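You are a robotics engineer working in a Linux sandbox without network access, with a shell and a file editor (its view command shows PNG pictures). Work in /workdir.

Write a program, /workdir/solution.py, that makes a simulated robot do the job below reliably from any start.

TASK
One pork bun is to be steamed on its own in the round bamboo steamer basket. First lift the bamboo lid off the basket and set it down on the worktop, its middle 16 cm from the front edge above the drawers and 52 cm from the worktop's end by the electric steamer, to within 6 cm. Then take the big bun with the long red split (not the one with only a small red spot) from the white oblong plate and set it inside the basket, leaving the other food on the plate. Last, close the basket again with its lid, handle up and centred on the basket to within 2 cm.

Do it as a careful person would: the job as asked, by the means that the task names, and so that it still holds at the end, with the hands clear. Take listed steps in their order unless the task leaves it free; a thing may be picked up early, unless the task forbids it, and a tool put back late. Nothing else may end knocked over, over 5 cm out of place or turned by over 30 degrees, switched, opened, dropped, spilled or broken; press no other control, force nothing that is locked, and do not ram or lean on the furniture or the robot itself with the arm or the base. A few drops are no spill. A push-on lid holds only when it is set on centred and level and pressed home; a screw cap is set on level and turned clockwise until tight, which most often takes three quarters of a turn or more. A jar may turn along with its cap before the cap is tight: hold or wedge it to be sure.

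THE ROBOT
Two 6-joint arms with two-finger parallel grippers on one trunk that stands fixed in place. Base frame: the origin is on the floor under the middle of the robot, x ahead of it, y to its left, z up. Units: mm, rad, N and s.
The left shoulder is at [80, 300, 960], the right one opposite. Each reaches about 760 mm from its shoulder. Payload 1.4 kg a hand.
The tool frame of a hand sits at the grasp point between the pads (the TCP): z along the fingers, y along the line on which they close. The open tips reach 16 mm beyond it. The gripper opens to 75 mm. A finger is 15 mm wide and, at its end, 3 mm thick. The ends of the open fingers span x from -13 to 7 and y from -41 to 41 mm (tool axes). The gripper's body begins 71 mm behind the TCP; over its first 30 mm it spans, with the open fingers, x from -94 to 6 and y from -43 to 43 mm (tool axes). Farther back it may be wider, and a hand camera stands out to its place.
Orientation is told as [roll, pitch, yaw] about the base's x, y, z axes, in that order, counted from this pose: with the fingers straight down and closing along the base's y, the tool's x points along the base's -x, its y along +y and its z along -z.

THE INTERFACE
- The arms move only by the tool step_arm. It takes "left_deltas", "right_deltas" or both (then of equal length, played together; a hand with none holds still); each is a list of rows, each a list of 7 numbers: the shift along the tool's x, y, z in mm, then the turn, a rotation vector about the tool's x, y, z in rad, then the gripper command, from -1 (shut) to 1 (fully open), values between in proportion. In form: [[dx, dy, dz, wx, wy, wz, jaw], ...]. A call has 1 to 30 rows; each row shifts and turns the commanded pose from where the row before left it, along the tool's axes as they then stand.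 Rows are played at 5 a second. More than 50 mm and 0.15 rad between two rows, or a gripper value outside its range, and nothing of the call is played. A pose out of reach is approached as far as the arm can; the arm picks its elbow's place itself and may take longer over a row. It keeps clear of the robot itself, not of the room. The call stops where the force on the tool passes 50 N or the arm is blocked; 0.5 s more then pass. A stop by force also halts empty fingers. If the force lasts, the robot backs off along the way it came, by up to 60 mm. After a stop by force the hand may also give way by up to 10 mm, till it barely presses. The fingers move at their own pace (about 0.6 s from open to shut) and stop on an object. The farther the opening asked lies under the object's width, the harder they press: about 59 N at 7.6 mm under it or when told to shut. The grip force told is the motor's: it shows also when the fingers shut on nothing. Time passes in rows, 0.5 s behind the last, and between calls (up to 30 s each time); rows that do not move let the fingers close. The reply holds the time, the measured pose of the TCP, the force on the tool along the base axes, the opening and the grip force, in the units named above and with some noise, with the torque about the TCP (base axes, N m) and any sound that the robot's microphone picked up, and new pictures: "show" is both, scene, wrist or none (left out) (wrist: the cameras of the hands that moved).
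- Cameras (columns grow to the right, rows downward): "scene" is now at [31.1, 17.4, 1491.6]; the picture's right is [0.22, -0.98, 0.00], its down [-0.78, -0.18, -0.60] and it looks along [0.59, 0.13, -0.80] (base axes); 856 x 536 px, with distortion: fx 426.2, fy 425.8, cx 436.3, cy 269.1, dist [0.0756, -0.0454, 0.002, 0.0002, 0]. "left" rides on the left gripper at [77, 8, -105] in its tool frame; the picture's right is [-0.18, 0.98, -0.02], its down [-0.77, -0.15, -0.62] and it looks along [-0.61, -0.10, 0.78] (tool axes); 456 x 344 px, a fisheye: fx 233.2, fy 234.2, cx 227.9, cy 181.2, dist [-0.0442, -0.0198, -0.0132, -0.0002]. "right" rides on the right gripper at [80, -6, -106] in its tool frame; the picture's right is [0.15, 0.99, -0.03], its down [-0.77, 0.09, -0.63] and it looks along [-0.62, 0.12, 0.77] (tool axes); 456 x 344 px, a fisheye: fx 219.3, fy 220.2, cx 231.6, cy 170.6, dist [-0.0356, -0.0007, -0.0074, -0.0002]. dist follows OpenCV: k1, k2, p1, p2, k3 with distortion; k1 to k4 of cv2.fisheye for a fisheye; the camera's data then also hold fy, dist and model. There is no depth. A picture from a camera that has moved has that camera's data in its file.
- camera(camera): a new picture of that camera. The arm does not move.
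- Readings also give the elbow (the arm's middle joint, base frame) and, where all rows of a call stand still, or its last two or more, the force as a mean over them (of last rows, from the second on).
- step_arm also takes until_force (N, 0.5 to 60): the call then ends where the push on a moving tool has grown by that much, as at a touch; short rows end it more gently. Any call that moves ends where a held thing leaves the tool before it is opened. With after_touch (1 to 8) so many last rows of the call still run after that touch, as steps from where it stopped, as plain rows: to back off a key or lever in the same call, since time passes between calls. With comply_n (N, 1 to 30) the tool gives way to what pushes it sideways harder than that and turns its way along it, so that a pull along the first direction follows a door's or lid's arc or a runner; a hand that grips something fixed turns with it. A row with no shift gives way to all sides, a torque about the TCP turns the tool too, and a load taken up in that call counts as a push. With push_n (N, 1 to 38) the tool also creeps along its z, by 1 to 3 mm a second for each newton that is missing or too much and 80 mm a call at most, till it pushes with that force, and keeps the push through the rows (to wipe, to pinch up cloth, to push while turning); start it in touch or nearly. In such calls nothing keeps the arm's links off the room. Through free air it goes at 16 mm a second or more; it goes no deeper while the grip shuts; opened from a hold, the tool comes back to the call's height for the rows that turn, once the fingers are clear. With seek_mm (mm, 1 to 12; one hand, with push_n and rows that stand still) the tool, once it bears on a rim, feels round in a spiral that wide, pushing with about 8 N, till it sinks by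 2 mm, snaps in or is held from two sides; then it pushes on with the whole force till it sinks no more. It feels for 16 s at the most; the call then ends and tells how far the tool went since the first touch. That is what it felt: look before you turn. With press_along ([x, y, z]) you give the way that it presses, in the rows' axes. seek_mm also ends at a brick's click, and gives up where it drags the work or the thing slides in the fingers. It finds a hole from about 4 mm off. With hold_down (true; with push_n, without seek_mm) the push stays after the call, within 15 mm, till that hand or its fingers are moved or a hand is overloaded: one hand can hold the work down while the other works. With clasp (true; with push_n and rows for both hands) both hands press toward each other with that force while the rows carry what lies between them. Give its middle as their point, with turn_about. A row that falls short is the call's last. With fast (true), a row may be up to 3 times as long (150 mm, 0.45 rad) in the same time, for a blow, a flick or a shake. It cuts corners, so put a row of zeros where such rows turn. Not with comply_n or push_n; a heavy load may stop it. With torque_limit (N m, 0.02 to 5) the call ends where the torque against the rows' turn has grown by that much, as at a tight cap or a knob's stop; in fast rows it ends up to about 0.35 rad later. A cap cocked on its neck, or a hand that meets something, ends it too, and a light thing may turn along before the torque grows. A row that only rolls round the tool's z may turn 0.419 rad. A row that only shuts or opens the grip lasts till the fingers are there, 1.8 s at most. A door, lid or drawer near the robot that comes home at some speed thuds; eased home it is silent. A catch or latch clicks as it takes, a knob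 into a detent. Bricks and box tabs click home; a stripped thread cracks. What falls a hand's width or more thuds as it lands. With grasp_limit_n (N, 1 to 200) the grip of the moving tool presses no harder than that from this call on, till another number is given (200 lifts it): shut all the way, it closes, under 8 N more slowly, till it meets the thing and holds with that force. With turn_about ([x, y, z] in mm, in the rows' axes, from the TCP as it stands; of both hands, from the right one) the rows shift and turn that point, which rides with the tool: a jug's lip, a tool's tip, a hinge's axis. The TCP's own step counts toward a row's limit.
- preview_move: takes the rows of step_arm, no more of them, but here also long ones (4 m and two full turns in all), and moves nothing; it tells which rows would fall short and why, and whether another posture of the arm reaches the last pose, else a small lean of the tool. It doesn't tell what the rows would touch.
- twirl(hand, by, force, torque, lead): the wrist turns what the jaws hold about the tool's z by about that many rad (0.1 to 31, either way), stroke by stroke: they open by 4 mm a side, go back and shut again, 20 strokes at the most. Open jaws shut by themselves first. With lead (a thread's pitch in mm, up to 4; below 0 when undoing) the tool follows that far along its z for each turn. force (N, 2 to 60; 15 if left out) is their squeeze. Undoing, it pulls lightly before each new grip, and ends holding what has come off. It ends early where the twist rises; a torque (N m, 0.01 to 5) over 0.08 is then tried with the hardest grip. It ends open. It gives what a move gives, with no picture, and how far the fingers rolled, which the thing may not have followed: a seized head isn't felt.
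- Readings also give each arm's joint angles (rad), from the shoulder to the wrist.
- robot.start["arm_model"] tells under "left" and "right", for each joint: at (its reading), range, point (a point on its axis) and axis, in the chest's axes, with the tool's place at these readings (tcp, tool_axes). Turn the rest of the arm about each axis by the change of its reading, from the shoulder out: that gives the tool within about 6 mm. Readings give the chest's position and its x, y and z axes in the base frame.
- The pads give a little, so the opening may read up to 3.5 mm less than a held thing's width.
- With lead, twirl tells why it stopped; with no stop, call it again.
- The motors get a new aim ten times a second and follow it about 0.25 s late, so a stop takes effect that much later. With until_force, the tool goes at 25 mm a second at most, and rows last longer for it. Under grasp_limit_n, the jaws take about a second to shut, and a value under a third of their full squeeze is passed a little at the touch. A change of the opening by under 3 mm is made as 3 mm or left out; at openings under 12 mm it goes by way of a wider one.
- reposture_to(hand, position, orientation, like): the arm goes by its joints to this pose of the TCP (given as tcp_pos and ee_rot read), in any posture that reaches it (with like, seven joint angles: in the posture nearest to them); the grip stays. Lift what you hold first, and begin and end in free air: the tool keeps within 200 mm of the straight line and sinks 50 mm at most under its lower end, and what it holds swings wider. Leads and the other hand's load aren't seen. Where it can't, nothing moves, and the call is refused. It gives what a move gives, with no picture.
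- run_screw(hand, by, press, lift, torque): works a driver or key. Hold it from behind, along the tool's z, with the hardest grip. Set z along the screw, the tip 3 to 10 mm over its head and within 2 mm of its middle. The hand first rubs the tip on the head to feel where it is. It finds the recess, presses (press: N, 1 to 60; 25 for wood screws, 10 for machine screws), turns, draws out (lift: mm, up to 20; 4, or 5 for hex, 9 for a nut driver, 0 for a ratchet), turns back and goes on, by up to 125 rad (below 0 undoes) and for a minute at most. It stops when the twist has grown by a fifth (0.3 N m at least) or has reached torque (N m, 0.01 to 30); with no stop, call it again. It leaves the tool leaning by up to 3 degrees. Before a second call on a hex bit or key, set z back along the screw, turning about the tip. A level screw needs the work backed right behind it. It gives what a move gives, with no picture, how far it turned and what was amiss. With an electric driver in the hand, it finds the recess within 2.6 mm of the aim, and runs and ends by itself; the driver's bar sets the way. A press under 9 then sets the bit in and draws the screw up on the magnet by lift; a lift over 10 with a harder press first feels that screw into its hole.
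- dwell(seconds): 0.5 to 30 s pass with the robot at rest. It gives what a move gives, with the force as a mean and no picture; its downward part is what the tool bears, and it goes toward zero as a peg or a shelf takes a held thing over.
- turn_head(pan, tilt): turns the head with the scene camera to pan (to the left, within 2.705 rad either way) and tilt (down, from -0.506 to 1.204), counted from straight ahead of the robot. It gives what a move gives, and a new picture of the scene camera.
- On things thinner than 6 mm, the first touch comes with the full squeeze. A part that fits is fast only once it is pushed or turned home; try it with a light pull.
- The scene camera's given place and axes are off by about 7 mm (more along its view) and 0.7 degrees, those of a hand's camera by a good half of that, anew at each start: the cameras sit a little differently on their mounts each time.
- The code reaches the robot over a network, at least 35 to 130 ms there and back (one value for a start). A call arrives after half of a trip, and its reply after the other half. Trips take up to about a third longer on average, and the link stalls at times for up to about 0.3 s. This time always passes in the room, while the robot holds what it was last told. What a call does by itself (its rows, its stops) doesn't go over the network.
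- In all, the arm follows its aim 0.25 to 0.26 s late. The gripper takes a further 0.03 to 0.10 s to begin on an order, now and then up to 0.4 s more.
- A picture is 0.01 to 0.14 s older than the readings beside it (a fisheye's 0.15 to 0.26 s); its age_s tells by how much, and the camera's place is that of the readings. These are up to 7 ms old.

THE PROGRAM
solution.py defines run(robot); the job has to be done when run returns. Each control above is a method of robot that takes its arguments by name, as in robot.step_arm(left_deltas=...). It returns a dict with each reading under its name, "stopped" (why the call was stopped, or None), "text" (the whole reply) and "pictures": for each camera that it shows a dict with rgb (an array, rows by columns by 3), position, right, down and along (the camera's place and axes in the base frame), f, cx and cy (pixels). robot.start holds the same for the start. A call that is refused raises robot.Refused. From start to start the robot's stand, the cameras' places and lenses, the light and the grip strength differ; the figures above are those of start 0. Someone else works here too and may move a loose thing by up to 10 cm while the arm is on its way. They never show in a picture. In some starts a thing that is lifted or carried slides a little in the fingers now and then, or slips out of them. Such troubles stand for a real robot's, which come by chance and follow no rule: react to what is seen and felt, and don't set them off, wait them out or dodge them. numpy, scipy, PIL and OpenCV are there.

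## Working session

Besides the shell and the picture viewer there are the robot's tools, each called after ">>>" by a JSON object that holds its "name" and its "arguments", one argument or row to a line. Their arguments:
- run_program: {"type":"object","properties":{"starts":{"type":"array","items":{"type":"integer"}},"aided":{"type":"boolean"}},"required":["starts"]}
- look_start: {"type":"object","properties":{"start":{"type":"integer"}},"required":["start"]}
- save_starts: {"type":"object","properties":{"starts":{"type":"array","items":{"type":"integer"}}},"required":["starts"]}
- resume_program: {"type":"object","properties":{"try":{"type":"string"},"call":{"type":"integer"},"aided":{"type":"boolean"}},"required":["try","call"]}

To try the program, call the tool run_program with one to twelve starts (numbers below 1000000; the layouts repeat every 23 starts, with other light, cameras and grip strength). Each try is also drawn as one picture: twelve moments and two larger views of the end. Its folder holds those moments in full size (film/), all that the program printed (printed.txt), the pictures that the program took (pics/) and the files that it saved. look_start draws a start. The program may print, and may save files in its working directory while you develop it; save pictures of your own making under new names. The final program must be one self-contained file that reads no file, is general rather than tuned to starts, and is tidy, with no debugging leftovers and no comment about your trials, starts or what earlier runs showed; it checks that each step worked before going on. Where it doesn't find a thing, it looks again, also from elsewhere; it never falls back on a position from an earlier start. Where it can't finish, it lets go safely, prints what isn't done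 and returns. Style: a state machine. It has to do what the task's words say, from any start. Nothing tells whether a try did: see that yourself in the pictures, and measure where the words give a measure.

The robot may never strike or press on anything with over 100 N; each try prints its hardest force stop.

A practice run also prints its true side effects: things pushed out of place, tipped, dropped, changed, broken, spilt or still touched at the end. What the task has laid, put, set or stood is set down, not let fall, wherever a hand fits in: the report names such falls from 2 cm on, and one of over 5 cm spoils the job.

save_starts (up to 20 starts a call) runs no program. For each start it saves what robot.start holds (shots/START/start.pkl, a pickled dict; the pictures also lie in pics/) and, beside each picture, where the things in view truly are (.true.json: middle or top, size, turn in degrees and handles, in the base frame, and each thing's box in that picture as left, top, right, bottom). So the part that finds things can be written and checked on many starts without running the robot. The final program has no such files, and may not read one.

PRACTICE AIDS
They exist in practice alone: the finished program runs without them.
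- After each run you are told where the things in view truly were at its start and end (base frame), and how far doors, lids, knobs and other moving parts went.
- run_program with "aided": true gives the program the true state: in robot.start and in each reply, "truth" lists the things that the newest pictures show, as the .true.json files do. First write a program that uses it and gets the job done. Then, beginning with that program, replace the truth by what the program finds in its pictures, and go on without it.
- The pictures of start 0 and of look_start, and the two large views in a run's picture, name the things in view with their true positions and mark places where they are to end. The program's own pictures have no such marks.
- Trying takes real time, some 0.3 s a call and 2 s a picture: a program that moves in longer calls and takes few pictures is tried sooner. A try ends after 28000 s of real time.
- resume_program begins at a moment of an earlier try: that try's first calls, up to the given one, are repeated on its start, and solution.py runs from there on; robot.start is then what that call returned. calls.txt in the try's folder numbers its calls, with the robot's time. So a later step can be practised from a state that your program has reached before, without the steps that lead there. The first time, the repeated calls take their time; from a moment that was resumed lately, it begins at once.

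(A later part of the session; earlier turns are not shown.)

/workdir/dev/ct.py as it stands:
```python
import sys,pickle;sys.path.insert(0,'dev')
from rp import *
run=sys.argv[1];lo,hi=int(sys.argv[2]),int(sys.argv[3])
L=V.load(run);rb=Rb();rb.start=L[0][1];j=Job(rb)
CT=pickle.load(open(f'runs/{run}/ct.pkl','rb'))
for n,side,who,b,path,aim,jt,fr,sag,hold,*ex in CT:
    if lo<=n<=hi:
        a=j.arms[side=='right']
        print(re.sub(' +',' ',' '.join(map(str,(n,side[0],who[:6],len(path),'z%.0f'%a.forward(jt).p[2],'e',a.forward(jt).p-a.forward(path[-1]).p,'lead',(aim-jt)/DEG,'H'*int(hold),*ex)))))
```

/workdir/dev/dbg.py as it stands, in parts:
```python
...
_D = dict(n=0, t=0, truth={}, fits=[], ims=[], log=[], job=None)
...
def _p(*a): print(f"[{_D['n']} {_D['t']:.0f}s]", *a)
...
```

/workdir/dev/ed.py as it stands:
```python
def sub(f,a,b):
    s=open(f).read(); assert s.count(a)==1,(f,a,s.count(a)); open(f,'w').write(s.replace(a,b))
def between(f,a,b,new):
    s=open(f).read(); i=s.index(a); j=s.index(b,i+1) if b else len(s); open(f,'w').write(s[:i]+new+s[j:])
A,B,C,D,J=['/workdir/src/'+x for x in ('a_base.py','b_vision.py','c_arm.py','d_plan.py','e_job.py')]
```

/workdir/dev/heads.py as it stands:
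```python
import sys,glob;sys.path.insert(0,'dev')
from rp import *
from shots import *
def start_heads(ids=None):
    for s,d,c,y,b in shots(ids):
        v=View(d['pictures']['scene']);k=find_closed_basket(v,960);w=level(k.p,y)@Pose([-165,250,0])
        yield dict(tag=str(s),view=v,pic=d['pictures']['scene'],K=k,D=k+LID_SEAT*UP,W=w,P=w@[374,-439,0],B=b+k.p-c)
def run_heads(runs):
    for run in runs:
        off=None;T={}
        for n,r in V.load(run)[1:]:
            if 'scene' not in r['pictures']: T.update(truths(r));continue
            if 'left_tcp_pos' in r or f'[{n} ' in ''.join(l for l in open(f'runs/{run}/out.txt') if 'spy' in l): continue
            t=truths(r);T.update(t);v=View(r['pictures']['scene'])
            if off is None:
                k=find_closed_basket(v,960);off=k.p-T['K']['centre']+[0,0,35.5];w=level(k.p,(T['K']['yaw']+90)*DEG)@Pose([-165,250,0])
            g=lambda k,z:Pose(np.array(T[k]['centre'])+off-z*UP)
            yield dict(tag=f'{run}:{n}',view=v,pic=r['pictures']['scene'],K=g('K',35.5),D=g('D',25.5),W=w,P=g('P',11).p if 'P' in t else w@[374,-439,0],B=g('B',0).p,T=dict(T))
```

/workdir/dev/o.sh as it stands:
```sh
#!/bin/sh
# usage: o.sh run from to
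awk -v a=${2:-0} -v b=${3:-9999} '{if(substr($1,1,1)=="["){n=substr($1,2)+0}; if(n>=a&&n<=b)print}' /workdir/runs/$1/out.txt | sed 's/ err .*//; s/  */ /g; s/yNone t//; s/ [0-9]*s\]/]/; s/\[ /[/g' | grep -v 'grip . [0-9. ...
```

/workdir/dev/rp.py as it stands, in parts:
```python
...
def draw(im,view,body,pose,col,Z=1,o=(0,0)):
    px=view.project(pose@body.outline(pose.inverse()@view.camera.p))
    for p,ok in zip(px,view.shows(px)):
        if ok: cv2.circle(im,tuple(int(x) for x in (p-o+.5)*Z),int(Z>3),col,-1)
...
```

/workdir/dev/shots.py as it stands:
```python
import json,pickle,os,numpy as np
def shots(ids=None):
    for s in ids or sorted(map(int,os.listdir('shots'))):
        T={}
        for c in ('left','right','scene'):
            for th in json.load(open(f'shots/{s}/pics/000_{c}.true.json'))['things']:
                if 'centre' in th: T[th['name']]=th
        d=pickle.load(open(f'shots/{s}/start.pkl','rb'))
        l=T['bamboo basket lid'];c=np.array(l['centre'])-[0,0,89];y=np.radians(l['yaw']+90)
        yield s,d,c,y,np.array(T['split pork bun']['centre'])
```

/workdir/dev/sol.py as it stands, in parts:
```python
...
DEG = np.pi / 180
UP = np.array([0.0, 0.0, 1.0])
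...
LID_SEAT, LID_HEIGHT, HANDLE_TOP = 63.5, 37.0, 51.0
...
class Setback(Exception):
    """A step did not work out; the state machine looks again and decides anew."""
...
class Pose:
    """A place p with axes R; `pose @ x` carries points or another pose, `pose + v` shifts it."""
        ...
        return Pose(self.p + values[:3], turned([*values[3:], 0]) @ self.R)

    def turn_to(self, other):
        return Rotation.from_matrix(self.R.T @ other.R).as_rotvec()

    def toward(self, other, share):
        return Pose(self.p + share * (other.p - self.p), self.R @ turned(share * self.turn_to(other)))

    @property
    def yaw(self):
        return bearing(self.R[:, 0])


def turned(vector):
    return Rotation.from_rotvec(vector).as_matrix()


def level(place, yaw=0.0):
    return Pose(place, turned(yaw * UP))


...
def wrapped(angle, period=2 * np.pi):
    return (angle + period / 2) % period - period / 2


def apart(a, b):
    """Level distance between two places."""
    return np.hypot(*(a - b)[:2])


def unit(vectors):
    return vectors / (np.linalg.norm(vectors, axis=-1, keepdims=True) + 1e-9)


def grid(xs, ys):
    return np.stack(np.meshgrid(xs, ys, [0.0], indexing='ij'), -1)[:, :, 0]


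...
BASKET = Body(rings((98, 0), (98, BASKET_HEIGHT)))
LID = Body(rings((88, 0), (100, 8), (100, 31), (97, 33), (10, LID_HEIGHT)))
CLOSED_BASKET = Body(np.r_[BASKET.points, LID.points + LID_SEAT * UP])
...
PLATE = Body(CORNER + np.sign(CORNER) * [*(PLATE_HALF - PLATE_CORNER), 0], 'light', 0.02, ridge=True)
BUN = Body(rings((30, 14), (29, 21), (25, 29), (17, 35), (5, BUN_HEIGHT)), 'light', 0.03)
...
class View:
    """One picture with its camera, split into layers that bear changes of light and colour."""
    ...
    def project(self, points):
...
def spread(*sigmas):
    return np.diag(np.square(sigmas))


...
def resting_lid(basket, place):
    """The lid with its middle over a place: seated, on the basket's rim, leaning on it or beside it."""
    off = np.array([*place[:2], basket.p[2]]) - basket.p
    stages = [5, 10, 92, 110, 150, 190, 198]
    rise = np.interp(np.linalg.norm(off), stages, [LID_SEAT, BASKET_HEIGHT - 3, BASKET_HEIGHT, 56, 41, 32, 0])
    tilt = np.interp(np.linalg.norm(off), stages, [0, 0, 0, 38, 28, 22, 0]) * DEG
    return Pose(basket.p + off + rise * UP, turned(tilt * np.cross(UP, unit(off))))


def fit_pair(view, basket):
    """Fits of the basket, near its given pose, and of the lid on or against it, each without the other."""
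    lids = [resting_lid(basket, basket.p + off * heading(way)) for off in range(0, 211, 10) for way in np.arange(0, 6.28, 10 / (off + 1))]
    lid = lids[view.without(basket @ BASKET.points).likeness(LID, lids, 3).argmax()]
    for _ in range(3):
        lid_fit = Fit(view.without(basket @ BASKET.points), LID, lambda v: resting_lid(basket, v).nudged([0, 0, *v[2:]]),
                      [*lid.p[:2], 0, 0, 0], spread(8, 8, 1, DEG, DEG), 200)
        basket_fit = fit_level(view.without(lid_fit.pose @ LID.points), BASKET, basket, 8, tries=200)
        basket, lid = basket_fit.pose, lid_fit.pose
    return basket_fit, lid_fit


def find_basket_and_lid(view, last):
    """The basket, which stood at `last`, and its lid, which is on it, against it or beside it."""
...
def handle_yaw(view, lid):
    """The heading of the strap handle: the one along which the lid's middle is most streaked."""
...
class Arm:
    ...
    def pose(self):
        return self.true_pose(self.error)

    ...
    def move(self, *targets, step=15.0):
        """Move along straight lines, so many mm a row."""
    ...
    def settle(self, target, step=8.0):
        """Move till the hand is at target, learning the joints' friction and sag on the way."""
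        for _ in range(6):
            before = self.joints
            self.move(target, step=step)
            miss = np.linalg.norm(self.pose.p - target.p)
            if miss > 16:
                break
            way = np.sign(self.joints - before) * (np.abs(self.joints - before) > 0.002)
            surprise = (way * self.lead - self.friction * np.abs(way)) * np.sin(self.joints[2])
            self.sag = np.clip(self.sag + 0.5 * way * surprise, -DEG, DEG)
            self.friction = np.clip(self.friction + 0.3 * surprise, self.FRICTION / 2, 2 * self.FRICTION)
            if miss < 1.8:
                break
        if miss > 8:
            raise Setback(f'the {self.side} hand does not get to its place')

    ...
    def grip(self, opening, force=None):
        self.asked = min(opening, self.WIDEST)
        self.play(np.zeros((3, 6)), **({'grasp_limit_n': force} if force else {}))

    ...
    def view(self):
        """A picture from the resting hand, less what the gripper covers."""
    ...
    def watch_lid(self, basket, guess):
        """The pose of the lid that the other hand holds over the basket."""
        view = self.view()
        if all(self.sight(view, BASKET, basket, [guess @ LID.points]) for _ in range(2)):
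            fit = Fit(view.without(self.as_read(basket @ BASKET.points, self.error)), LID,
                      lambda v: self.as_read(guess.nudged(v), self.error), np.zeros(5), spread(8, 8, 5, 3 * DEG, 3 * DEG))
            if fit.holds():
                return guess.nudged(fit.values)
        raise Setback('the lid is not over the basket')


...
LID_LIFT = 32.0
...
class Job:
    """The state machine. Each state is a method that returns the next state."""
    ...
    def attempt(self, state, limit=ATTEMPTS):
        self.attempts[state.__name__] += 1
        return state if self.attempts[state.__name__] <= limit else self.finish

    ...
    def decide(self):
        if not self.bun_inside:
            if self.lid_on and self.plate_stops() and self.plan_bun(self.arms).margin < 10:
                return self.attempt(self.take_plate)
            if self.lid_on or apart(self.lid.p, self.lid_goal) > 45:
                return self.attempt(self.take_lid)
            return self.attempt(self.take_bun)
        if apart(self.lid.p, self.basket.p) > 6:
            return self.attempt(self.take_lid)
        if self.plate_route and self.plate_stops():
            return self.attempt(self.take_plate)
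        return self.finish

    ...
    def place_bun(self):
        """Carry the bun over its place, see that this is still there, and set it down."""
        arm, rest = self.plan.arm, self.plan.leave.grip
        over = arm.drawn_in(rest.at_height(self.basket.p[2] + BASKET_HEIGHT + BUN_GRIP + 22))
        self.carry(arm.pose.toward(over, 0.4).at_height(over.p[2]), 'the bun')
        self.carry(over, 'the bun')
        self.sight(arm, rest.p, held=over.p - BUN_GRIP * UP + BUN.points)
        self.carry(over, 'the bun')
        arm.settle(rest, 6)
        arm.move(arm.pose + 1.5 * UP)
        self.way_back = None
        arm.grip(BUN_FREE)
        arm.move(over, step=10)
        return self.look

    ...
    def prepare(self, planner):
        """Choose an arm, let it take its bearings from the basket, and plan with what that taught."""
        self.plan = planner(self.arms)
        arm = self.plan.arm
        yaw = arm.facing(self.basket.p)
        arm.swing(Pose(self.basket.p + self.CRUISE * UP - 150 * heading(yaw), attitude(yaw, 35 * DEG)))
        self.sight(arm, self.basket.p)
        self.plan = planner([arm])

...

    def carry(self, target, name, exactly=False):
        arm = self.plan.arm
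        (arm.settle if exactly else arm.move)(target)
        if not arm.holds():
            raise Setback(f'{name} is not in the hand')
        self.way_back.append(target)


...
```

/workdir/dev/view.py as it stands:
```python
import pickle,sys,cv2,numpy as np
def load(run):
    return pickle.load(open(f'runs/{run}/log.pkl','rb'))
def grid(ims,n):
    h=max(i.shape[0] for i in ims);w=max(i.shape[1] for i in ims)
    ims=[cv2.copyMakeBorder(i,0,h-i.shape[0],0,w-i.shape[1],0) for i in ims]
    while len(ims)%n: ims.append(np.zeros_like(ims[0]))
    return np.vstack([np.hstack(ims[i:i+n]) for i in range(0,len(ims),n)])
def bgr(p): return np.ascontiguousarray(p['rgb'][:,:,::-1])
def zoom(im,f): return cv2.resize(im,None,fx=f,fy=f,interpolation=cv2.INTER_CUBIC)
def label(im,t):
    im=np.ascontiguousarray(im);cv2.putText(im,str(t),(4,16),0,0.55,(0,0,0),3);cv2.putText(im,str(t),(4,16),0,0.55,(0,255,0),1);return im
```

>>> {"name": "run_program", "arguments": {
  "starts": [15],
  "aided": true
}}

```text
start 15: the program ran to its end; ended at 335 s after 204 calls; force stops 0; side effects: none; picture: runs/026_start15/film.png
truly, at the start (base frame, mm): bamboo basket lid middle [526.0, 209.0, 990.0], turned -84.0 degrees; front worktop strip top [566.0, -370.0, 901.0], turned -84.0 degrees; split pork bun middle [719.0, 86.0, 924.0]; bamboo steamer top [526.0, 209.0, 917.0], turned -84.0 degrees; bamboo steamer middle [526.0, 209.0, 936.0], turned -84.0 degrees; top left unit drawer middle [616.0, 187.0, 771.0], slid to 0.0 (shut 0.0, open 475.0); top middle unit pan drawer middle [675.0, -359.0, 770.0], slid to 0.0 (shut 0.0, open 475.0); steamer timer knob middle [692.0, 352.0, 974.0], turned to 0.0 degrees (shut 0.0, open 270.0); keep-warm button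 middle [705.0, 301.0, 956.0], slid to -0.0 (shut 0.0, open 2.0); start button middle [708.0, 266.0, 956.0], slid to -0.0 (shut 0.0, open 2.0); second left unit drawer middle [616.0, 187.0, 629.0], slid to 0.0 (shut 0.0, open 475.0)
truly, at the end (base frame, mm): bamboo basket lid middle [526.0, 209.0, 990.0], turned -10.0 degrees; front worktop strip top [566.0, -370.0, 901.0], turned -84.0 degrees; bamboo steamer middle [525.0, 209.0, 936.0], turned -83.0 degrees; steamer timer knob middle [692.0, 352.0, 974.0], turned to 0.0 degrees (shut 0.0, open 270.0)
truly, parts that move: top left unit drawer slides from 0 (shut) to 475 (open) mm: 0 at the start, 0 to 0 on the way, 0 at the end; top middle unit pan drawer slides from 0 (shut) to 475 (open) mm: 0 at the start, 0 to 0 on the way, 0 at the end; steamer timer knob turns from 0 (shut) to 270 (open) degrees: 0 at the start, 0 to 0 on the way, 0 at the end; keep-warm button slides from 0 (shut) to 2 (open) mm: -0 at the start, -0 to -0 on the way, -0 at the end; start button slides from 0 (shut) to 2 (open) mm: -0 at the start, -0 to -0 on the way, -0 at the end; second left unit drawer slides from 0 (shut) to 475 (open) mm: 0 at the start, 0 to 0 on the way, 0 at the end; left browning dial turns from 0 (shut) to 240 (open) degrees: 48 at the start, 48 to 48 on the way, 48 at the end; left stop button slides from 0 (shut) to 2 (open) mm: -0 at the start, -0 to -0 on the way, -0 at the end
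{'take_plate': 2, 'take_lid': 2, 'take_bun': 1}
```

```bash
cd /workdir && dev/o.sh 026_start15 | awk '/TAKE_BUN/{p=1} /TAKE_LID/{p=0} p' | cut -c1-140; cat > dev/st.py <<'E'
"""one line per run: weakest sightings, spy heights"""
import sys,re,glob
for pat in sys.argv[1:]:
  for f in sorted(glob.glob(f'/workdir/runs/{pat}*/out.txt')):
    s=open(f).read();m={}
    for n,b,ok,a,se,chi in re.findall(r'\[(\d+) \S+\s+sight . (\w+) (\w+) (\S+) (\S+) chi (\S+)',s): m.setdefault(b,[]).append((float(a),float(se),float(chi),n))
    spy=[(round(float(b)-float(k)+4),q) for q,b,k in re.findall(r"spy (\S+) .*?'B', \[\S+ \S+ ([\d.]+)\].*?'K', \[\S+ \S+ ([\d.]+)\]",s)]
    print(f.split('/')[-2],*[f'{b[:3]} m{min(v)[0]}@{min(v)[3]} s{min(x[1] for x in v)} c{max(x[2] for x in v):.0f}' for b,v in m.items()],'drop',spy)
E
python3 dev/st.py 023 026
```

```text
[78] TAKE_BUN
[78] plan_bun_move right m 8 take m21 y6 l51 leave m2 y49 l58
[81] sight r BASKET True 0.98 0.82 chi 0.8 d [2.7 -2.7 -1.4]
[81] plan_bun_move right m 8 take m21 y6 l51 leave m2 y49 l60
[84] sight r PLATE True 0.79 1.00 chi 1.5 d [-2.7 4.7 2.3]
[87] sight r PLATE True 0.80 1.00 chi 0.4 d [-0.2 -0.9 1.4]
[88] grip r 72 71.6 0.1
[96] sight r PLATE True 0.86 0.82 chi 0.5 d [-1.1 -1.6 -0.4]
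[98] grip r 48 47.7 1.2
[99] PLACE_BUN
[103] sight r BASKET True 0.75 0.67 chi 3.4 d [5.9 -4.1 -4.8]
[110] settle r [0.3 0.8 2.3] slack 7
[112] spy 47.4 1.3 ('B', [526.0, 213.0, 942.0]) ('K', [525.0, 209.0, 936.0])
[113] grip r 62.0 62.6 0.1
[118] basket [163.4 -248.8 0. ] lid [154.8 -521. 0. ] [-0. 0.] strap -32 plate [154.9 -768.4] 0.8 bun True
[118] truth D [162.8 -537.7 29.6] y-37.0 t0 B [177.5 -258.5 36.6]  K [173.8 -264.1 39.6] y-83.0 t0 P [163.4 -788.3 15.6] y-83.0 t0
023_start11 CLO m0.88@53 s0.55 c2 PLA m0.76@216 s0.49 c5 BAS m0.72@109 s0.63 c3 LID m0.94@130 s0.55 c2 drop [(11, '47.6')]
023_start15 CLO m0.84@46 s0.64 c5 PLA m0.71@275 s0.62 c4 BAS m0.14@102 s0.62 c6 LID m0.86@210 s0.59 c3 drop []
023_start16 CLO m0.53@64 s0.68 c7 PLA m0.77@272 s0.51 c8 BAS m0.84@167 s0.51 c2 LID m0.91@191 s0.66 c1 drop [(4, '48.5')]
023_start18 CLO m0.83@54 s0.57 c1 PLA m0.8@203 s0.53 c5 BAS m0.78@126 s0.63 c6 LID m0.8@147 s0.54 c3 drop [(11, '47.4')]
023_start2 CLO m0.85@46 s0.53 c7 PLA m0.69@174 s0.53 c3 BAS m0.96@130 s0.63 c6 LID m0.97@114 s0.46 c4 drop []
023_start3 CLO m0.95@9 s0.78 c2 PLA m0.79@17 s0.47 c4 drop []
026_start15 BOT m0.87@47 s0.58 c6 PLA m0.79@84 s0.61 c4 BAS m0.75@103 s0.63 c3 LID m0.97@125 s0.59 c2 drop [(10, '47.4')]
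```

```bash
cd /workdir && cat dev/mk.sh; cat > dev/drop_tail.py <<'E'

_lay, _place = Job.lay_lid, Job.place_bun
def lay_lid(j):
    if not _LIDS: return _lay(j)
    off = _LIDS.pop(0); arm = j.plan.arm
    at = j.basket.p + (LID_SEAT + LID_LIFT) * UP + off * unit(j.lid_goal - j.basket.p)
    arm.move(arm.pose + 30 * UP, level(at, j.plan.leave.yaw) @ j.hold); arm.grip(40); arm.grip(0)
    raise Setback(f'TEST lid let go at {off}')
def place_bun(j):
    if not _BUNS: return _place(j)
    uv = _BUNS.pop(0); arm = j.plan.arm
    if uv is None: raise SystemError('test over')
    arm.move(Pose(j.worktop @ [uv[0], -uv[1], 105], arm.pose.R) if uv else arm.pose); arm.grip(75); arm.grip(45)
    raise Setback(f'TEST bun let go at {uv}')
Job.lay_lid, Job.place_bun = lay_lid, place_bun
Job.attempt.__defaults__ = (14,)
E
(cat dev/dbg.py dev/drop_tail.py; echo "_LIDS=[22,40,65,100,135,170];_BUNS=[None]") > tmp/w.py; dev/mk.sh tmp/w.py
```

```text
#!/bin/sh
cd /workdir; cat src/*.py > dev/sol.py
if [ "$1" = clean ]; then cp dev/sol.py solution.py; elif [ -n "$1" ]; then cat dev/sol.py "$@" > solution.py; fi
```

>>> {"name": "run_program", "arguments": {
  "starts": [39],
  "aided": true
}}

```text
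start 39: the program ran to its end; ended at 397 s after 228 calls; force stops 0; side effects: dumpling plate was pushed out of place; picture: runs/027_start39/film.png
truly, at the start (base frame, mm): bamboo basket lid middle [452.0, 126.0, 995.0], turned -91.0 degrees; front worktop strip top [423.0, -453.0, 906.0], turned -91.0 degrees; split pork bun middle [629.0, -18.0, 929.0]; bamboo steamer middle [452.0, 126.0, 942.0], turned -91.0 degrees; steamer timer knob middle [633.0, 249.0, 979.0], turned to 0.0 degrees (shut 0.0, open 270.0); keep-warm button middle [640.0, 196.0, 961.0], slid to -0.0 (shut 0.0, open 2.0); start button middle [639.0, 161.0, 961.0], slid to -0.0 (shut 0.0, open 2.0); top middle unit pan drawer middle [532.0, -455.0, 775.0], slid to 0.0 (shut 0.0, open 475.0); top left unit drawer middle [539.0, 95.0, 776.0], slid to 0.0 (shut 0.0, open 475.0)
truly, at the end (base frame, mm): bamboo basket lid middle [444.0, 109.0, 1002.0], turned -46.0 degrees; front worktop strip top [423.0, -453.0, 906.0], turned -91.0 degrees; split pork bun middle [422.0, -359.0, 929.0]; bamboo steamer middle [451.0, 127.0, 942.0], turned -90.0 degrees; shumai dumpling middle [418.0, -473.0, 923.0]; shumai dumpling middle [419.0, -432.0, 923.0]; shumai dumpling middle [445.0, -483.0, 923.0]; shumai dumpling middle [450.0, -446.0, 924.0]; shumai dumpling middle [444.0, -412.0, 923.0]; shumai dumpling middle [478.0, -483.0, 924.0]; baking paper middle [449.0, -430.0, 913.0], its own corners [[397.0, -352.0, 915.0], [396.0, -507.0, 917.0], [501.0, -508.0, 915.0], [502.0, -352.0, 912.0]], 100% lying open; oblong dumpling plate middle [452.0, -407.0, 917.0], turned -91.0 degrees; shumai dumpling middle [490.0, -453.0, 923.0]; shumai dumpling middle [484.0, -418.0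, 922.0]; round pork bun middle [480.0, -363.0, 928.0]; top middle unit pan drawer middle [532.0, -455.0, 775.0], slid to 0.0 (shut 0.0, open 475.0)
truly, parts that move: steamer timer knob turns from 0 (shut) to 270 (open) degrees: 0 at the start, 0 to 0 on the way, 0 at the end; keep-warm button slides from 0 (shut) to 2 (open) mm: -0 at the start, -0 to -0 on the way, -0 at the end; start button slides from 0 (shut) to 2 (open) mm: -0 at the start, -0 to -0 on the way, -0 at the end; top middle unit pan drawer slides from 0 (shut) to 475 (open) mm: 0 at the start, 0 to 0 on the way, 0 at the end; top left unit drawer slides from 0 (shut) to 475 (open) mm: 0 at the start, 0 to 0 on the way, 0 at the end; left browning dial turns from 0 (shut) to 240 (open) degrees: 48 at the start, 48 to 48 on the way, 48 at the end; left stop button slides from 0 (shut) to 2 (open) mm: -0 at the start, -0 to -0 on the way, -0 at the end; right stop button slides from 0 (shut) to 2 (open) mm: -0 at the start, -0 to -0 on the way, -0 at the end
{'take_plate': 1, 'take_lid': 15, 'recover': 14}
lay_lid: TEST lid let go at 22
take_lid: the lid is not seen where it was
take_lid: the lid is not seen where it was
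take_lid: the lid is not seen where it was
take_lid: the lid is not seen where it was
take_lid: the lid is not seen where it was
take_lid: the lid is not seen where it was
take_lid: the lid is not seen where it was
take_lid: the lid is not seen where it was
take_lid: the lid is not seen where it was
take_lid: the lid is not seen where it was
take_lid: the lid is not seen where it was
take_lid: the lid is not seen where it was
take_lid: the lid is not seen where it was
```

```bash
cd /workdir && dev/o.sh 027_start39 | grep -E 'basket|truth|TEST|sight' | sed 's/strap.*//; s/ B .* K / K /; s/ P .*//; s/ d \[.*//' | cut -c1-140
```

```text
[6] basket [161.6 -249.7 0. ] lid [162.5 -250.1 63.4] [-0.1 -0.3] 
[6] truth D [150.8 -251.2 99.8] y-91.0 t0 K [150.8 -251.2 46.8] y-91.0 t0
[9] sight r BOTH True 0.91 0.72 chi 4.8
[14] sight r PLATE True 0.99 0.71 chi 2.9
[17] sight r PLATE True 0.91 0.56 chi 0.8
[38] basket [161.6 -249.9 0. ] lid [162.4 -250.1 63.4] [-0. -0.3] 
[38] truth D [150.8 -251.2 99.8] y-91.0 t0 K [150.8 -251.2 46.8] y-91.0 t0
[41] sight l BOTH True 0.96 0.85 chi 3.4
[45] sight l BOTH True 0.85 0.72 chi 1.7
[48] sight l BOTH True 0.89 0.62 chi 0.7
lay_lid: TEST lid let go at 22
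[72] basket [161.3 -248.8 0. ] lid [157.3 -266.6 68.3] [-0.2 0.3] 
[72] truth D [143. -268.2 106.8] y-46.0 t7 K [149.8 -250.2 46.8] y-90.0 t0
[75] sight l BOTH True 0.67 0.80 chi 0.6
[79] sight l BOTH False 0.35 0.70 chi 1.2
[84] basket [161.3 -248.8 0. ] lid [157. -266.6 68.3] [-0.3 0.4] 
[84] truth D [143. -268.2 106.8] y-46.0 t7 K [149.8 -250.2 46.8] y-90.0 t0
[87] sight l BOTH True 0.68 0.81 chi 0.1
[91] sight l BOTH False 0.38 0.70 chi 5.1
[96] basket [161.3 -248.7 0. ] lid [157.4 -266.4 68.3] [-0.1 0.3] 
[96] truth D [143. -268.2 106.8] y-46.0 t7 K [149.8 -250.2 46.8] y-90.0 t0
[99] sight l BOTH True 0.67 0.80 chi 0.0
[103] sight l BOTH False 0.39 0.70 chi 5.5
[108] basket [161.3 -248.7 0. ] lid [157. -266.6 68.3] [-0.2 0.3] 
[108] truth D [143. -268.2 106.8] y-46.0 t7 K [149.8 -250.2 46.8] y-90.0 t0
[111] sight l BOTH True 0.69 0.80 chi 0.0
[115] sight l BOTH False 0.39 0.70 chi 4.4
[120] basket [161.3 -248.8 0. ] lid [157.1 -266.6 68.3] [-0.2 0.3] 
[120] truth D [143. -268.2 106.8] y-46.0 t7 K [149.8 -250.2 46.8] y-90.0 t0
[123] sight l BOTH True 0.70 0.80 chi 0.0
[127] sight l BOTH False 0.39 0.71 chi 4.7
[132] basket [161.3 -248.7 0. ] lid [157.6 -266.4 68.3] [-0.1 0.3] 
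[132] truth D [143. -268.2 106.8] y-46.0 t7 K [149.8 -250.2 46.8] y-90.0 t0
[135] sight l BOTH True 0.69 0.80 chi 0.0
[139] sight l BOTH False 0.40 0.70 chi 5.5
[144] basket [161.3 -248.8 0. ] lid [156.8 -266.7 68.3] [-0.3 0.4] 
[144] truth D [143. -268.2 106.8] y-46.0 t7 K [149.8 -250.2 46.8] y-90.0 t0
[147] sight l BOTH True 0.68 0.79 chi 0.0
[151] sight l BOTH False 0.40 0.71 chi 4.8
[156] basket [161.3 -248.7 0. ] lid [156.9 -266.7 68.3] [-0.2 0.4] 
[156] truth D [143. -268.2 106.8] y-46.0 t7 K [149.8 -250.2 46.8] y-90.0 t0
[159] sight l BOTH True 0.69 0.80 chi 0.0
[163] sight l BOTH False 0.39 0.71 chi 4.7
[168] basket [161.3 -248.8 0. ] lid [157. -266.7 68.3] [-0.2 0.3] 
[168] truth D [143. -268.2 106.8] y-46.0 t7 K [149.8 -250.2 46.8] y-90.0 t0
[171] sight l BOTH True 0.66 0.82 chi 0.0
[175] sight l BOTH False 0.42 0.70 chi 4.6
[180] basket [161.3 -248.8 0. ] lid [157.2 -266.6 68.3] [-0.2 0.3] 
[180] truth D [143. -268.2 106.8] y-46.0 t7 K [149.8 -250.2 46.8] y-90.0 t0
[183] sight l BOTH True 0.66 0.80 chi 0.0
[187] sight l BOTH False 0.41 0.71 chi 5.1
[192] basket [161.3 -248.8 0. ] lid [157.2 -266.6 68.3] [-0.2 0.3] 
[192] truth D [143. -268.2 106.8] y-46.0 t7 K [149.8 -250.2 46.8] y-90.0 t0
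[195] sight l BOTH True 0.66 0.80 chi 0.0
[199] sight l BOTH False 0.40 0.72 chi 4.8
[204] basket [161.3 -248.7 0. ] lid [157.2 -266.5 68.3] [-0.2 0.3] 
[204] truth D [143. -268.2 106.8] y-46.0 t7 K [149.8 -250.2 46.8] y-90.0 t0
[207] sight l BOTH True 0.69 0.80 chi 0.0
[211] sight l BOTH False 0.41 0.72 chi 4.6
[216] basket [161.3 -248.8 0. ] lid [157.1 -266.6 68.3] [-0.2 0.3] 
[216] truth D [143. -268.2 106.8] y-46.0 t7 K [149.8 -250.2 46.8] y-90.0 t0
[219] sight l BOTH True 0.67 0.80 chi 0.0
[223] sight l BOTH False 0.42 0.70 chi 5.3
[228] basket [161.3 -248.8 0. ] lid [157. -266.6 68.3] [-0.2 0.3] 
[228] truth D [143. -268.2 106.8] y-46.0 t7 K [149.8 -250.2 46.8] y-90.0 t0
```

```bash
cd /workdir && python3 - <<'E'
import sys;sys.path.insert(0,'dev')
from rp import *
for n,r in V.load('027_start39'):
    if n==72:
        print([t for t in r['truth'] if 'basket lid' in t['name']]);v=View(r['pictures']['scene']);o=(v.project([450,126,960])-[76,57]).astype(int)
        im=V.zoom(V.bgr(r['pictures']['scene'])[o[1]-20:o[1]+152,o[0]:o[0]+172],2)
cv2.imwrite('tmp/a.png',np.hstack([im]+[cv2.imread(f'runs/027_start39/h0{n}.png') for n in(75,79)]))
E
```

```text
[{'name': 'bamboo basket lid', 'centre': [444.0, 109.0, 1002.0], 'size': [200.0, 200.0, 51.0], 'yaw': -46.0, 'tilt': 7, 'foot_top_z': [960.0, 1043.0], 'handles': [[446.0, 112.0, 1025.0]]}]
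```

View /workdir/tmp/a.png

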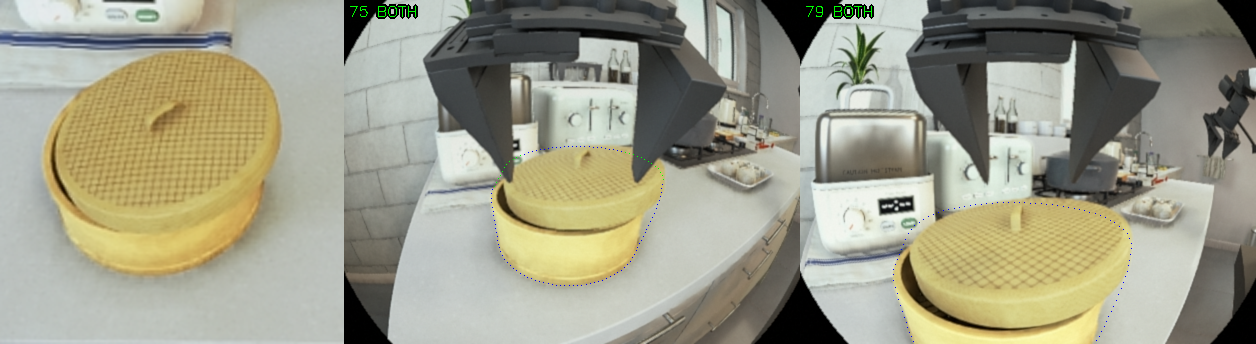

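```bash
cd /workdir && python3 - <<'E'
import sys;sys.path.insert(0,'dev')
from ed import *
between(J,"        self.sight(arm, self.basket.p)\n","    def carry(",'''        if self.lid_on and not self.lid_seated:
            self.lid = arm.watch_lid(self.basket, self.lid)
        else:
            self.sight(arm, self.basket.p)
        self.plan = planner([arm])

    def sight(self, arm, place, held=None):
        """Correct the arm by the thing nearest to a place, which has to be where the head saw it."""
        things = {'closed basket': (CLOSED_BASKET, self.basket)} if self.lid_seated else {'basket': (BASKET, self.basket), 'lid': (LID, self.lid)}
        things['plate'] = PLATE, self.plate
        name = min(things, key=lambda each: apart(things[each][1].p, place))
        body, pose = things.pop(name)
        hiding = [at @ other.points for other, at in things.values() if other is not PLATE]
        if not self.bun_inside:
            hiding.append(self.bun + BUN.points if held is None else held)
        if not arm.sight(arm.view(), body, pose, hiding):
            raise Setback(f'the {name} is not seen where it was')

''')
sub(J,"""    @property
    def lid_goal""","""    @property
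    def lid_seated(self):
        return apart(self.lid.p, self.basket.p) < 7

    @property
    def lid_goal""")
sub(J,"        if apart(self.lid.p, self.basket.p) > 6:\n","        if not self.lid_seated:\n")
between(B,"    stages = [5,","    return Pose(basket.p + off + rise",'''    stages = [5, 20, 40, 60, 110, 150, 190, 198]
    rise = np.interp(np.linalg.norm(off), stages, [LID_SEAT, 70, 70, 66, 56, 41, 32, 0])
    tilt = np.interp(np.linalg.norm(off), stages, [0, -7, -7, 15, 38, 28, 22, 0]) * DEG
''')
E
cat >> dev/drop_tail.py <<'E'
_ti = Job.take_in
def take_in(j, view):
    k = len(_LIDS), len(_BUNS); _D.setdefault('same', Counter())[k] += 1
    try: _ti(j, view)
    except Setback:
        if _D['same'][k] < 2: raise
    T = _D['truth']
    if _D['same'][k] > 1 and 'D' in T and T['D']['tilt'] > 1:
        off = _D['off']; n = unit(np.array(T['D']['handles'][0]) - T['D']['centre'])
        j.basket = Pose(T['K']['centre'] + off - 35.5 * UP)
        j.lid = Pose(T['D']['centre'] + off - 25.5 * n, turned(unit(np.cross(UP, n)) * T['D']['tilt'] * DEG)); j.strap = T['D']['yaw'] * DEG
        _p('  USED TRUTH')
        if _D['same'][k] > 3: raise SystemError('stuck')
    if 'off' not in _D: _D['off'] = j.basket.p + 35.5 * UP - T['K']['centre']
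Job.take_in = take_in
E
(cat dev/dbg.py dev/drop_tail.py; echo "_LIDS=[22,40,65,100,135,170];_BUNS=[None]") > tmp/w.py; dev/mk.sh tmp/w.py
cat > dev/lidlog.py <<'E'
import sys;sys.path.insert(0,'dev')
from heads import *
ims=[]
for run in sys.argv[1:]:
  last=None;prev=None
  for h in run_heads([run]):
    D=h['T']['D'];n=unit(np.array(D['handles'][0])-D['centre']);p=h['D'].p+25.5*UP-25.5*n;d=p-h['K'].p
    l0,last=last or h['K'],h['K']
    if prev==D['centre'] or (D['tilt']<1 and not 7<apart(d,0*d)<215): continue
    prev=D['centre'];im=V.bgr(h['pic']);v=h['view'];o=(v.project(h['K'].p+[0,-70,40])-[104,75]).astype(int);im=V.zoom(im[o[1]:o[1]+140,o[0]:o[0]+208],2)
    try:
        k,l=find_basket_and_lid(v,l0);txt=f"K err {(k.p-h['K'].p)[:2]} D err {l.p-p} n {np.arccos(l.R[:,2]@n)/DEG:.0f} strap {wrapped(handle_yaw(v,l)-D['yaw']*DEG,np.pi)/DEG:.0f}";draw(im,v,BASKET,k,(255,0,0),2,o);draw(im,v,LID,l,(0,0,255),2,o)
    except Setback as e: txt=e
    print(h['tag'],'off %.0f z %.0f tilt %d along %.0f'%(apart(d,0*d),d[2],D['tilt'],np.arcsin(n@unit(d*[1,1,0]))/DEG),'Kmoved %.0f'%apart(l0.p,last.p),txt);ims.append(V.label(im,h['tag'][-3:]))
cv2.imwrite('tmp/a.png',V.grid(ims,3))
E
```

```text
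(no output)
```

>>> {"name": "run_program", "arguments": {
  "starts": [39],
  "aided": true
}}

```text
start 39: the program crashed; ended at 613 s after 415 calls; force stops 0; side effects: dumpling plate was pushed out of place; bamboo basket lid was let fall 5 cm into its place; picture: runs/028_start39/film.png
truly, at the start (base frame, mm): bamboo basket lid middle [452.0, 126.0, 995.0], turned -91.0 degrees; front worktop strip top [423.0, -453.0, 906.0], turned -91.0 degrees; split pork bun middle [629.0, -18.0, 929.0]; bamboo steamer middle [452.0, 126.0, 942.0], turned -91.0 degrees; steamer timer knob middle [633.0, 249.0, 979.0], turned to 0.0 degrees (shut 0.0, open 270.0); keep-warm button middle [640.0, 196.0, 961.0], slid to -0.0 (shut 0.0, open 2.0); start button middle [639.0, 161.0, 961.0], slid to -0.0 (shut 0.0, open 2.0); top middle unit pan drawer middle [532.0, -455.0, 775.0], slid to 0.0 (shut 0.0, open 475.0); top left unit drawer middle [539.0, 95.0, 776.0], slid to 0.0 (shut 0.0, open 475.0)
truly, at the end (base frame, mm): bamboo basket lid middle [444.0, -29.0, 967.0], turned 14.0 degrees; front worktop strip top [423.0, -453.0, 906.0], turned -91.0 degrees; split pork bun middle [428.0, -359.0, 929.0]; bamboo steamer top [454.0, 147.0, 922.0], turned -86.0 degrees; bamboo steamer middle [454.0, 147.0, 942.0], turned -86.0 degrees; shumai dumpling middle [422.0, -473.0, 923.0]; shumai dumpling middle [425.0, -433.0, 923.0]; shumai dumpling middle [450.0, -484.0, 923.0]; shumai dumpling middle [455.0, -447.0, 924.0]; shumai dumpling middle [450.0, -413.0, 923.0]; baking paper middle [454.0, -431.0, 913.0], its own corners [[403.0, -352.0, 915.0], [400.0, -507.0, 917.0], [505.0, -510.0, 915.0], [509.0, -354.0, 912.0]], 100% lying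 open; shumai dumpling middle [482.0, -484.0, 924.0]; oblong dumpling plate middle [458.0, -409.0, 917.0], turned -92.0 degrees; shumai dumpling middle [494.0, -454.0, 923.0]; shumai dumpling middle [488.0, -419.0, 922.0]; round pork bun middle [486.0, -364.0, 927.0]
truly, parts that move: steamer timer knob turns from 0 (shut) to 270 (open) degrees: 0 at the start, 0 to 0 on the way, 0 at the end; keep-warm button slides from 0 (shut) to 2 (open) mm: -0 at the start, -0 to -0 on the way, -0 at the end; start button slides from 0 (shut) to 2 (open) mm: -0 at the start, -0 to -0 on the way, -0 at the end; top middle unit pan drawer slides from 0 (shut) to 475 (open) mm: 0 at the start, 0 to 0 on the way, 0 at the end; top left unit drawer slides from 0 (shut) to 475 (open) mm: 0 at the start, 0 to 0 on the way, 0 at the end; left browning dial turns from 0 (shut) to 240 (open) degrees: 48 at the start, 48 to 48 on the way, 48 at the end; left stop button slides from 0 (shut) to 2 (open) mm: -0 at the start, -0 to -0 on the way, -0 at the end; right stop button slides from 0 (shut) to 2 (open) mm: -0 at the start, -0 to -0 on the way, -0 at the end
Traceback (most recent call last):
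  File "solution.py", line 1249, in run
    _D['log'].append((0, robot.start)); j = Job(_Robot(robot)); j.run()
                                                                ~~~~~^^
  File "solution.py", line 871, in run
    state = state()
  File "solution.py", line 891, in look
    self.take_in(View(self.robot.camera(camera='scene')['pictures']['scene']))
    ~~~~~~~~~~~~^^^^^^^^^^^^^^^^^^^^^^^^^^^^^^^^^^^^^^^^^^^^^^^^^^^^^^^^^^^^^^
  File "solution.py", line 1281, in take_in
    if _D['same'][k] > 3: raise SystemError('stuck')
                          ^^^^^^^^^^^^^^^^^^^^^^^^^^
SystemError: stuck
```

```bash
cd /workdir && python3 dev/lidlog.py 028_start39 | head -12
```

```text
028_start39:68 off 25 z 70 tilt 10 along -10 Kmoved 1 K err [0.  0.8] D err [ 2.6  1.2 -0.4] n 3 strap 5
028_start39:102 off 40 z 71 tilt 0 along 0 Kmoved 3 K err [0.2 0.9] D err [-0.9 -0.8 -1.2] n 5 strap 3
028_start39:136 off 61 z 71 tilt 0 along 0 Kmoved 1 the basket and its lid are not both in sight
028_start39:171 off 55 z 71 tilt 0 along 0 Kmoved 0 K err [0.5 1.2] D err [ 7.8  2.7 -3.8] n 9 strap 7
028_start39:199 off 56 z 71 tilt 0 along 0 Kmoved 0 K err [0.2 1.1] D err [ 7.8  2.9 -3.9] n 9 strap 6
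028_start39:227 off 55 z 71 tilt 0 along 0 Kmoved 0 K err [0.2 1.2] D err [ 8.2  2.6 -3.8] n 9 strap 4
028_start39:296 off 169 z 37 tilt 26 along 25 Kmoved 12 K err [0.4 0.3] D err [ 1.9  1.3 -1.1] n 1 strap 1
028_start39:327 off 158 z 40 tilt 28 along 28 Kmoved 3 K err [0.7 0.5] D err [ 1.1  1.1 -0.3] n 1 strap 0
028_start39:357 off 160 z 39 tilt 28 along 27 Kmoved 0 K err [0.9 1. ] D err [1.6 1.5 0.5] n 1 strap 0
028_start39:386 off 163 z 38 tilt 27 along 27 Kmoved 1 K err [0.7 1.3] D err [1.6 1.2 0.6] n 1 strap -3
028_start39:415 off 165 z 38 tilt 26 along 27 Kmoved 2 K err [0.4 0.9] D err [ 0.1  0.5 -0.1] n 3 strap -2
```

```bash
cd /workdir && dev/o.sh 028_start39 136 360 | grep -vE 'truth|\] basket|RECOVER|TAKE_LID|LAY|grip l [1-9]' | sed 's/ true .*//; s/ d \[.*//' | cut -c1-110
```

```text
[138] plan_lid_move left m 18 take m90 y-44 l50 leave m18 y-48 l50
[141] mount l [0. 0. 0.] ['0.62', '0.54']
[141] sight l BASKET True 1.00 0.57 chi 1.0
[141] sight l BASKET True 1.00 0.56 chi 0.1
[141] watch 0.88 0.42 guess [-6.3 -37.3 68.8] seen [-4.8 -45.6 73.9] [-1.7 2.7]
[141] plan_lid_move left m 18 take m83 y-44 l49 leave m18 y-48 l50
[145] sight l LID True 0.72 0.56 chi 3.5
[148] sight l LID True 0.77 0.57 chi 2.1
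[160] touch l None [2.6 -1.2 -1.9]
[162] grip l 0 7.4 46.2
take_lid: the left hand does not get to its place
[171] plan_lid_move left m 17 take m74 y-36 l43 leave m17 y-48 l50
[174] mount l [0. 0. 0.] ['0.61', '0.52']
[174] sight l BASKET True 1.00 0.60 chi 4.8
[174] sight l BASKET True 1.00 0.59 chi 0.3
[174] watch 1.00 0.42 guess [15.4 -52.6 67.2] seen [10.9 -57.8 68. ] [1.3 0.3]
[174] plan_lid_move left m 18 take m89 y-36 l49 leave m18 y-48 l50
[178] sight l LID True 0.91 0.57 chi 1.2
[181] sight l LID True 0.93 0.57 chi 0.4
[189] touch l None [1.7 -0.8 -0.9]
[191] grip l 0 7.8 43.9
take_lid: the left hand does not get to its place
[199] plan_lid_move left m 20 take m74 y-28 l44 leave m20 y-48 l50
[202] mount l [3.1 -0.3 -0.8] ['0.63', '0.62']
[202] sight l BASKET True 0.99 0.60 chi 1.0
[202] sight l BASKET True 1.00 0.59 chi 0.1
[202] watch 1.00 0.44 guess [15.6 -53.2 67. ] seen [10.9 -59.1 66.6] [2.2 0.4]
[202] plan_lid_move left m 20 take m89 y-28 l49 leave m20 y-48 l50
[206] sight l LID True 1.00 0.59 chi 1.7
[209] sight l LID True 1.00 0.59 chi 0.6
[217] touch l None [2.6 -0.3 0.6]
[219] grip l 0 7.7 43.9
take_lid: the left hand does not get to its place
[227] plan_lid_move left m 22 take m76 y-22 l45 leave m22 y-48 l50
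[230] sight l BASKET True 0.99 0.59 chi 0.8
[230] sight l BASKET True 0.99 0.58 chi 0.1
[230] watch 1.00 0.42 guess [16. -52.6 67.2] seen [10.8 -58.5 65.5] [3. 0.4]
[230] plan_lid_move left m 21 take m89 y-22 l49 leave m21 y-48 l50
[234] sight l LID True 0.99 0.60 chi 1.8
[237] sight l LID True 0.99 0.60 chi 0.6
[246] touch l None [1.8 -0.8 0.7]
[248] grip l 0 7.5 44.7
[254] settle l [-2.1 0.6 0.3] slack 86
[257] grip l 0 0.3 0.1
lay_lid: TEST lid let go at 100
[262] plan_lid_move left m 23 take m86 y-30 l50 leave m23 y-48 l50
[265] sight l BASKET True 0.85 0.81 chi 3.0
[265] plan_lid_move left m 21 take m86 y-30 l50 leave m21 y-48 l50
[269] sight l LID True 1.00 0.65 chi 3.1
[272] sight l LID True 1.00 0.76 chi 0.9
[282] touch l None [2.6 -2. 1.1]
[284] grip l 0 7.8 42.9
[291] grip l 0 0.0 0.1
lay_lid: TEST lid let go at 135
[296] plan_lid_move right m 33 take m39 y-46 l34 leave m33 y21 l50
[299] mount r [0. 0. 0.] ['0.59', '0.39']
[299] sight r BASKET True 0.88 0.57 chi 0.1
[299] sight r BASKET True 0.88 0.57 chi 0.0
[299] watch 1.00 0.42 guess [-5.6 -168.1 36.3] seen [-6.6 -167.8 38.2] [25.3 0.1]
[299] plan_lid_move right m 33 take m40 y-46 l35 leave m33 y21 l50
[303] sight r LID True 1.00 0.80 chi 3.3
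[306] sight r LID True 0.98 0.76 chi 0.1
[314] touch r None [1.1 0.1 -0.9]
[316] grip r 0 7.7 45.1
[321] grip r 40 39.6 0.2
[322] grip r 0 0.0 42.2
lay_lid: TEST lid let go at 170
[323] grip r 15.0 15.0 0.1
[327] plan_lid_move right m 33 take m72 y16 l63 leave m33 y21 l50
[330] mount r [0. 0. 0.] ['0.61', '0.39']
[330] sight r BASKET True 0.91 0.56 chi 1.4
[330] sight r BASKET True 0.91 0.56 chi 0.3
[330] watch 1.00 0.39 guess [-0.5 -157.6 39.7] seen [-1.5 -157.3 41.3] [26.3 -3.9]
[330] plan_lid_move right m 33 take m66 y16 l65 leave m33 y21 l50
[331] grip r 50 49.7 0.1
[334] sight r LID True 0.93 0.48 chi 0.2
[337] sight r LID True 0.98 0.55 chi 0.3
[347] touch r None [1.1 0.4 -0.8]
[349] grip r 0 7.7 45.7
take_lid: the right hand does not get to its place
[357] USED TRUTH
[357] plan_lid_move right m 32 take m65 y16 l64 leave m32 y21 l50
[360] mount r [0. 0. 0.] ['0.61', '0.39']
[360] sight r BASKET True 0.82 0.56 chi 0.5
[360] sight r BASKET True 0.82 0.57 chi 0.0
[360] watch 1.00 0.41 guess [-3. -159.6 38.7] seen [-3.2 -159.7 41.1] [26.5 -3.6]
[360] plan_lid_move right m 33 take m64 y16 l65 leave m33 y21 l50
```

```bash
cd /workdir && python3 dev/ct.py 028_start39 161 164;python3 dev/ct.py 028_start39 190 193; python3 dev/ct.py 028_start39 247 254; python3 dev/ct.py 028_start39 348 351; python3 dev/ct.py 028_start39 53 60;grep -v '^\[' runs/028_start39/out.txt | tail -3
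```

```text
161 l take_l 1 z1022 e [-0.7 0.4 -1.1] lead [ 0.1 0.6 -0.3 1.3 -0.2 -0. ] 
163 l settle 5 z1039 e [ -6.2 4. -15.3] lead [ 0.2 -0.2 -0.8 -1.8 -0.1 -0.1] H
164 l recove 2 z1023 e [-1.9 2.1 0.4] lead [ 0.1 -0.3 0.1 -1.4 -0.3 -0.2] H
190 l take_l 1 z1022 e [-0.5 0.1 -1.4] lead [-0.3 0.2 -0.3 1.2 -0. -0.4] 
192 l settle 4 z1038 e [ -7.1 4.3 -16.1] lead [-0.2 -0.2 -1.3 -1.3 0.3 -0.4] H
193 l recove 2 z1022 e [ 0.3 -0.3 0.2] lead [-0.2 -0.8 0.8 -1.4 0.2 -0.1] H
247 l take_l 1 z1022 e [-0.8 0.1 -1.1] lead [ 0.1 0.3 -0.7 0.6 -0.5 0. ] 
249 l settle 5 z1042 e [ -6.2 3.6 -12.9] lead [ 0.1 -0.1 -1.2 -1.1 0. 0. ] H
250 l settle 2 z1050 e [-2.6 0.5 -5.2] lead [ 0.1 -1. -1. -2.1 0.3 0.1] H
251 l settle 1 z1052 e [-0.1 0.8 -3.2] lead [ 0.1 -1.4 -0.1 -2.5 0.2 0.2] H
252 l settle 1 z1052 e [-0.9 -0.5 -3. ] lead [ 0.1 -1.3 -0.6 -2. -0.1 0.1] H
253 l settle 1 z1052 e [-3.7 3.2 -3.6] lead [-0. -0.8 -1.2 -1.5 0.1 0.1] H
254 l settle 1 z1056 e [-2.2 0.6 0.3] lead [ 0. -0.8 -0.9 -2.4 0.1 0.1] H
348 r take_l 1 z1007 e [ 0.5 -1.3 -0.6] lead [ 0.1 -0.3 -0.1 1.1 0.1 -0.2] 
350 r settle 5 z1016 e [ -6. -4.6 -22. ] lead [ 0.1 -1.6 -1.2 -1.9 0.3 0. ] H
351 r recove 1 z1006 e [-0.9 -0.9 -0.1] lead [ 0.2 0.6 0.6 -1.2 0.1 0.1] H
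53 l touch_ 1 z1019 e [ 0.2 -0.5 2.6] lead [-0.1 1.1 -0.7 0.9 0.3 0. ] 
54 l touch_ 1 z1019 e [ 0.7 -0.8 2.9] lead [-0. 1. -0. 0.5 0.5 0.2] 
55 l take_l 1 z1020 e [ 1.7 0.6 -1. ] lead [-0.2 0.3 0.4 -0.1 0.6 -0. ] 
57 l settle 5 z1042 e [-2.1 2.9 -9.7] lead [-0.1 0.4 -1.9 0.5 -0.1 -0.1] H
58 l settle 2 z1050 e [ 1.2 2. -1.9] lead [-0.1 -1. -1.2 -0.3 -1.2 0.1] H
59 l settle 1 z1047 e [-0. 1.6 -4.5] lead [-0.1 -1.2 -0.1 -0.5 -1.7 0.1] H
60 l settle 1 z1051 e [ 0.5 -0.2 -0.3] lead [-0. -1.3 -1.1 -0.4 -2. 0.1] H
take_lid: the right hand does not get to its place
take_lid: the right hand does not get to its place
take_lid: the right hand does not get to its place
```

```bash
cd /workdir && python3 - <<'E'
import sys;sys.path.insert(0,'dev')
from ed import *
between(B,"    stages = [5,","    return Pose(basket.p + off + rise",'''    stages = [5, 15, 26, 36, 92, 105, 150, 190, 198]
    rise = np.interp(np.linalg.norm(off), stages, [LID_SEAT, 69, 70, 71, 71, 57, 41, 33, 0])
    tilt = np.interp(np.linalg.norm(off), stages, [0, -5, -10, 0, 0, 38, 29, 22, 0]) * DEG
''')
sub(B,"spread(8, 8, 1, DEG, DEG)","spread(8, 8, 1, 1.5 * DEG, 1.5 * DEG)")
sub(C,"""            if miss > 16:
                break
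""","")
sub(C,"-DEG, DEG)","-2 * DEG, 2 * DEG)")
sub(C,"spread(8, 8, 5, 3 * DEG, 3 * DEG)","spread(8, 8, 5, 4 * DEG, 4 * DEG)")
sub(J,"""        arm.settle(rest, 6)
        arm.move(arm.pose + 1.5 * UP)
""","""        arm.move(rest, step=6)
        if arm.pose.p[2] > rest.p[2] + 14:
            raise Setback('the bun has met something on its way down')
        arm.settle(rest)
        arm.move(arm.pose + 1.5 * UP)
""")
E
(cat dev/dbg.py dev/drop_tail.py; echo "_LIDS=[14,31,75,125];_BUNS=[(),(130,530),(90,390),(250,380),(150,660)]") > tmp/w.py; dev/mk.sh tmp/w.py
```

```text
(no output)
```

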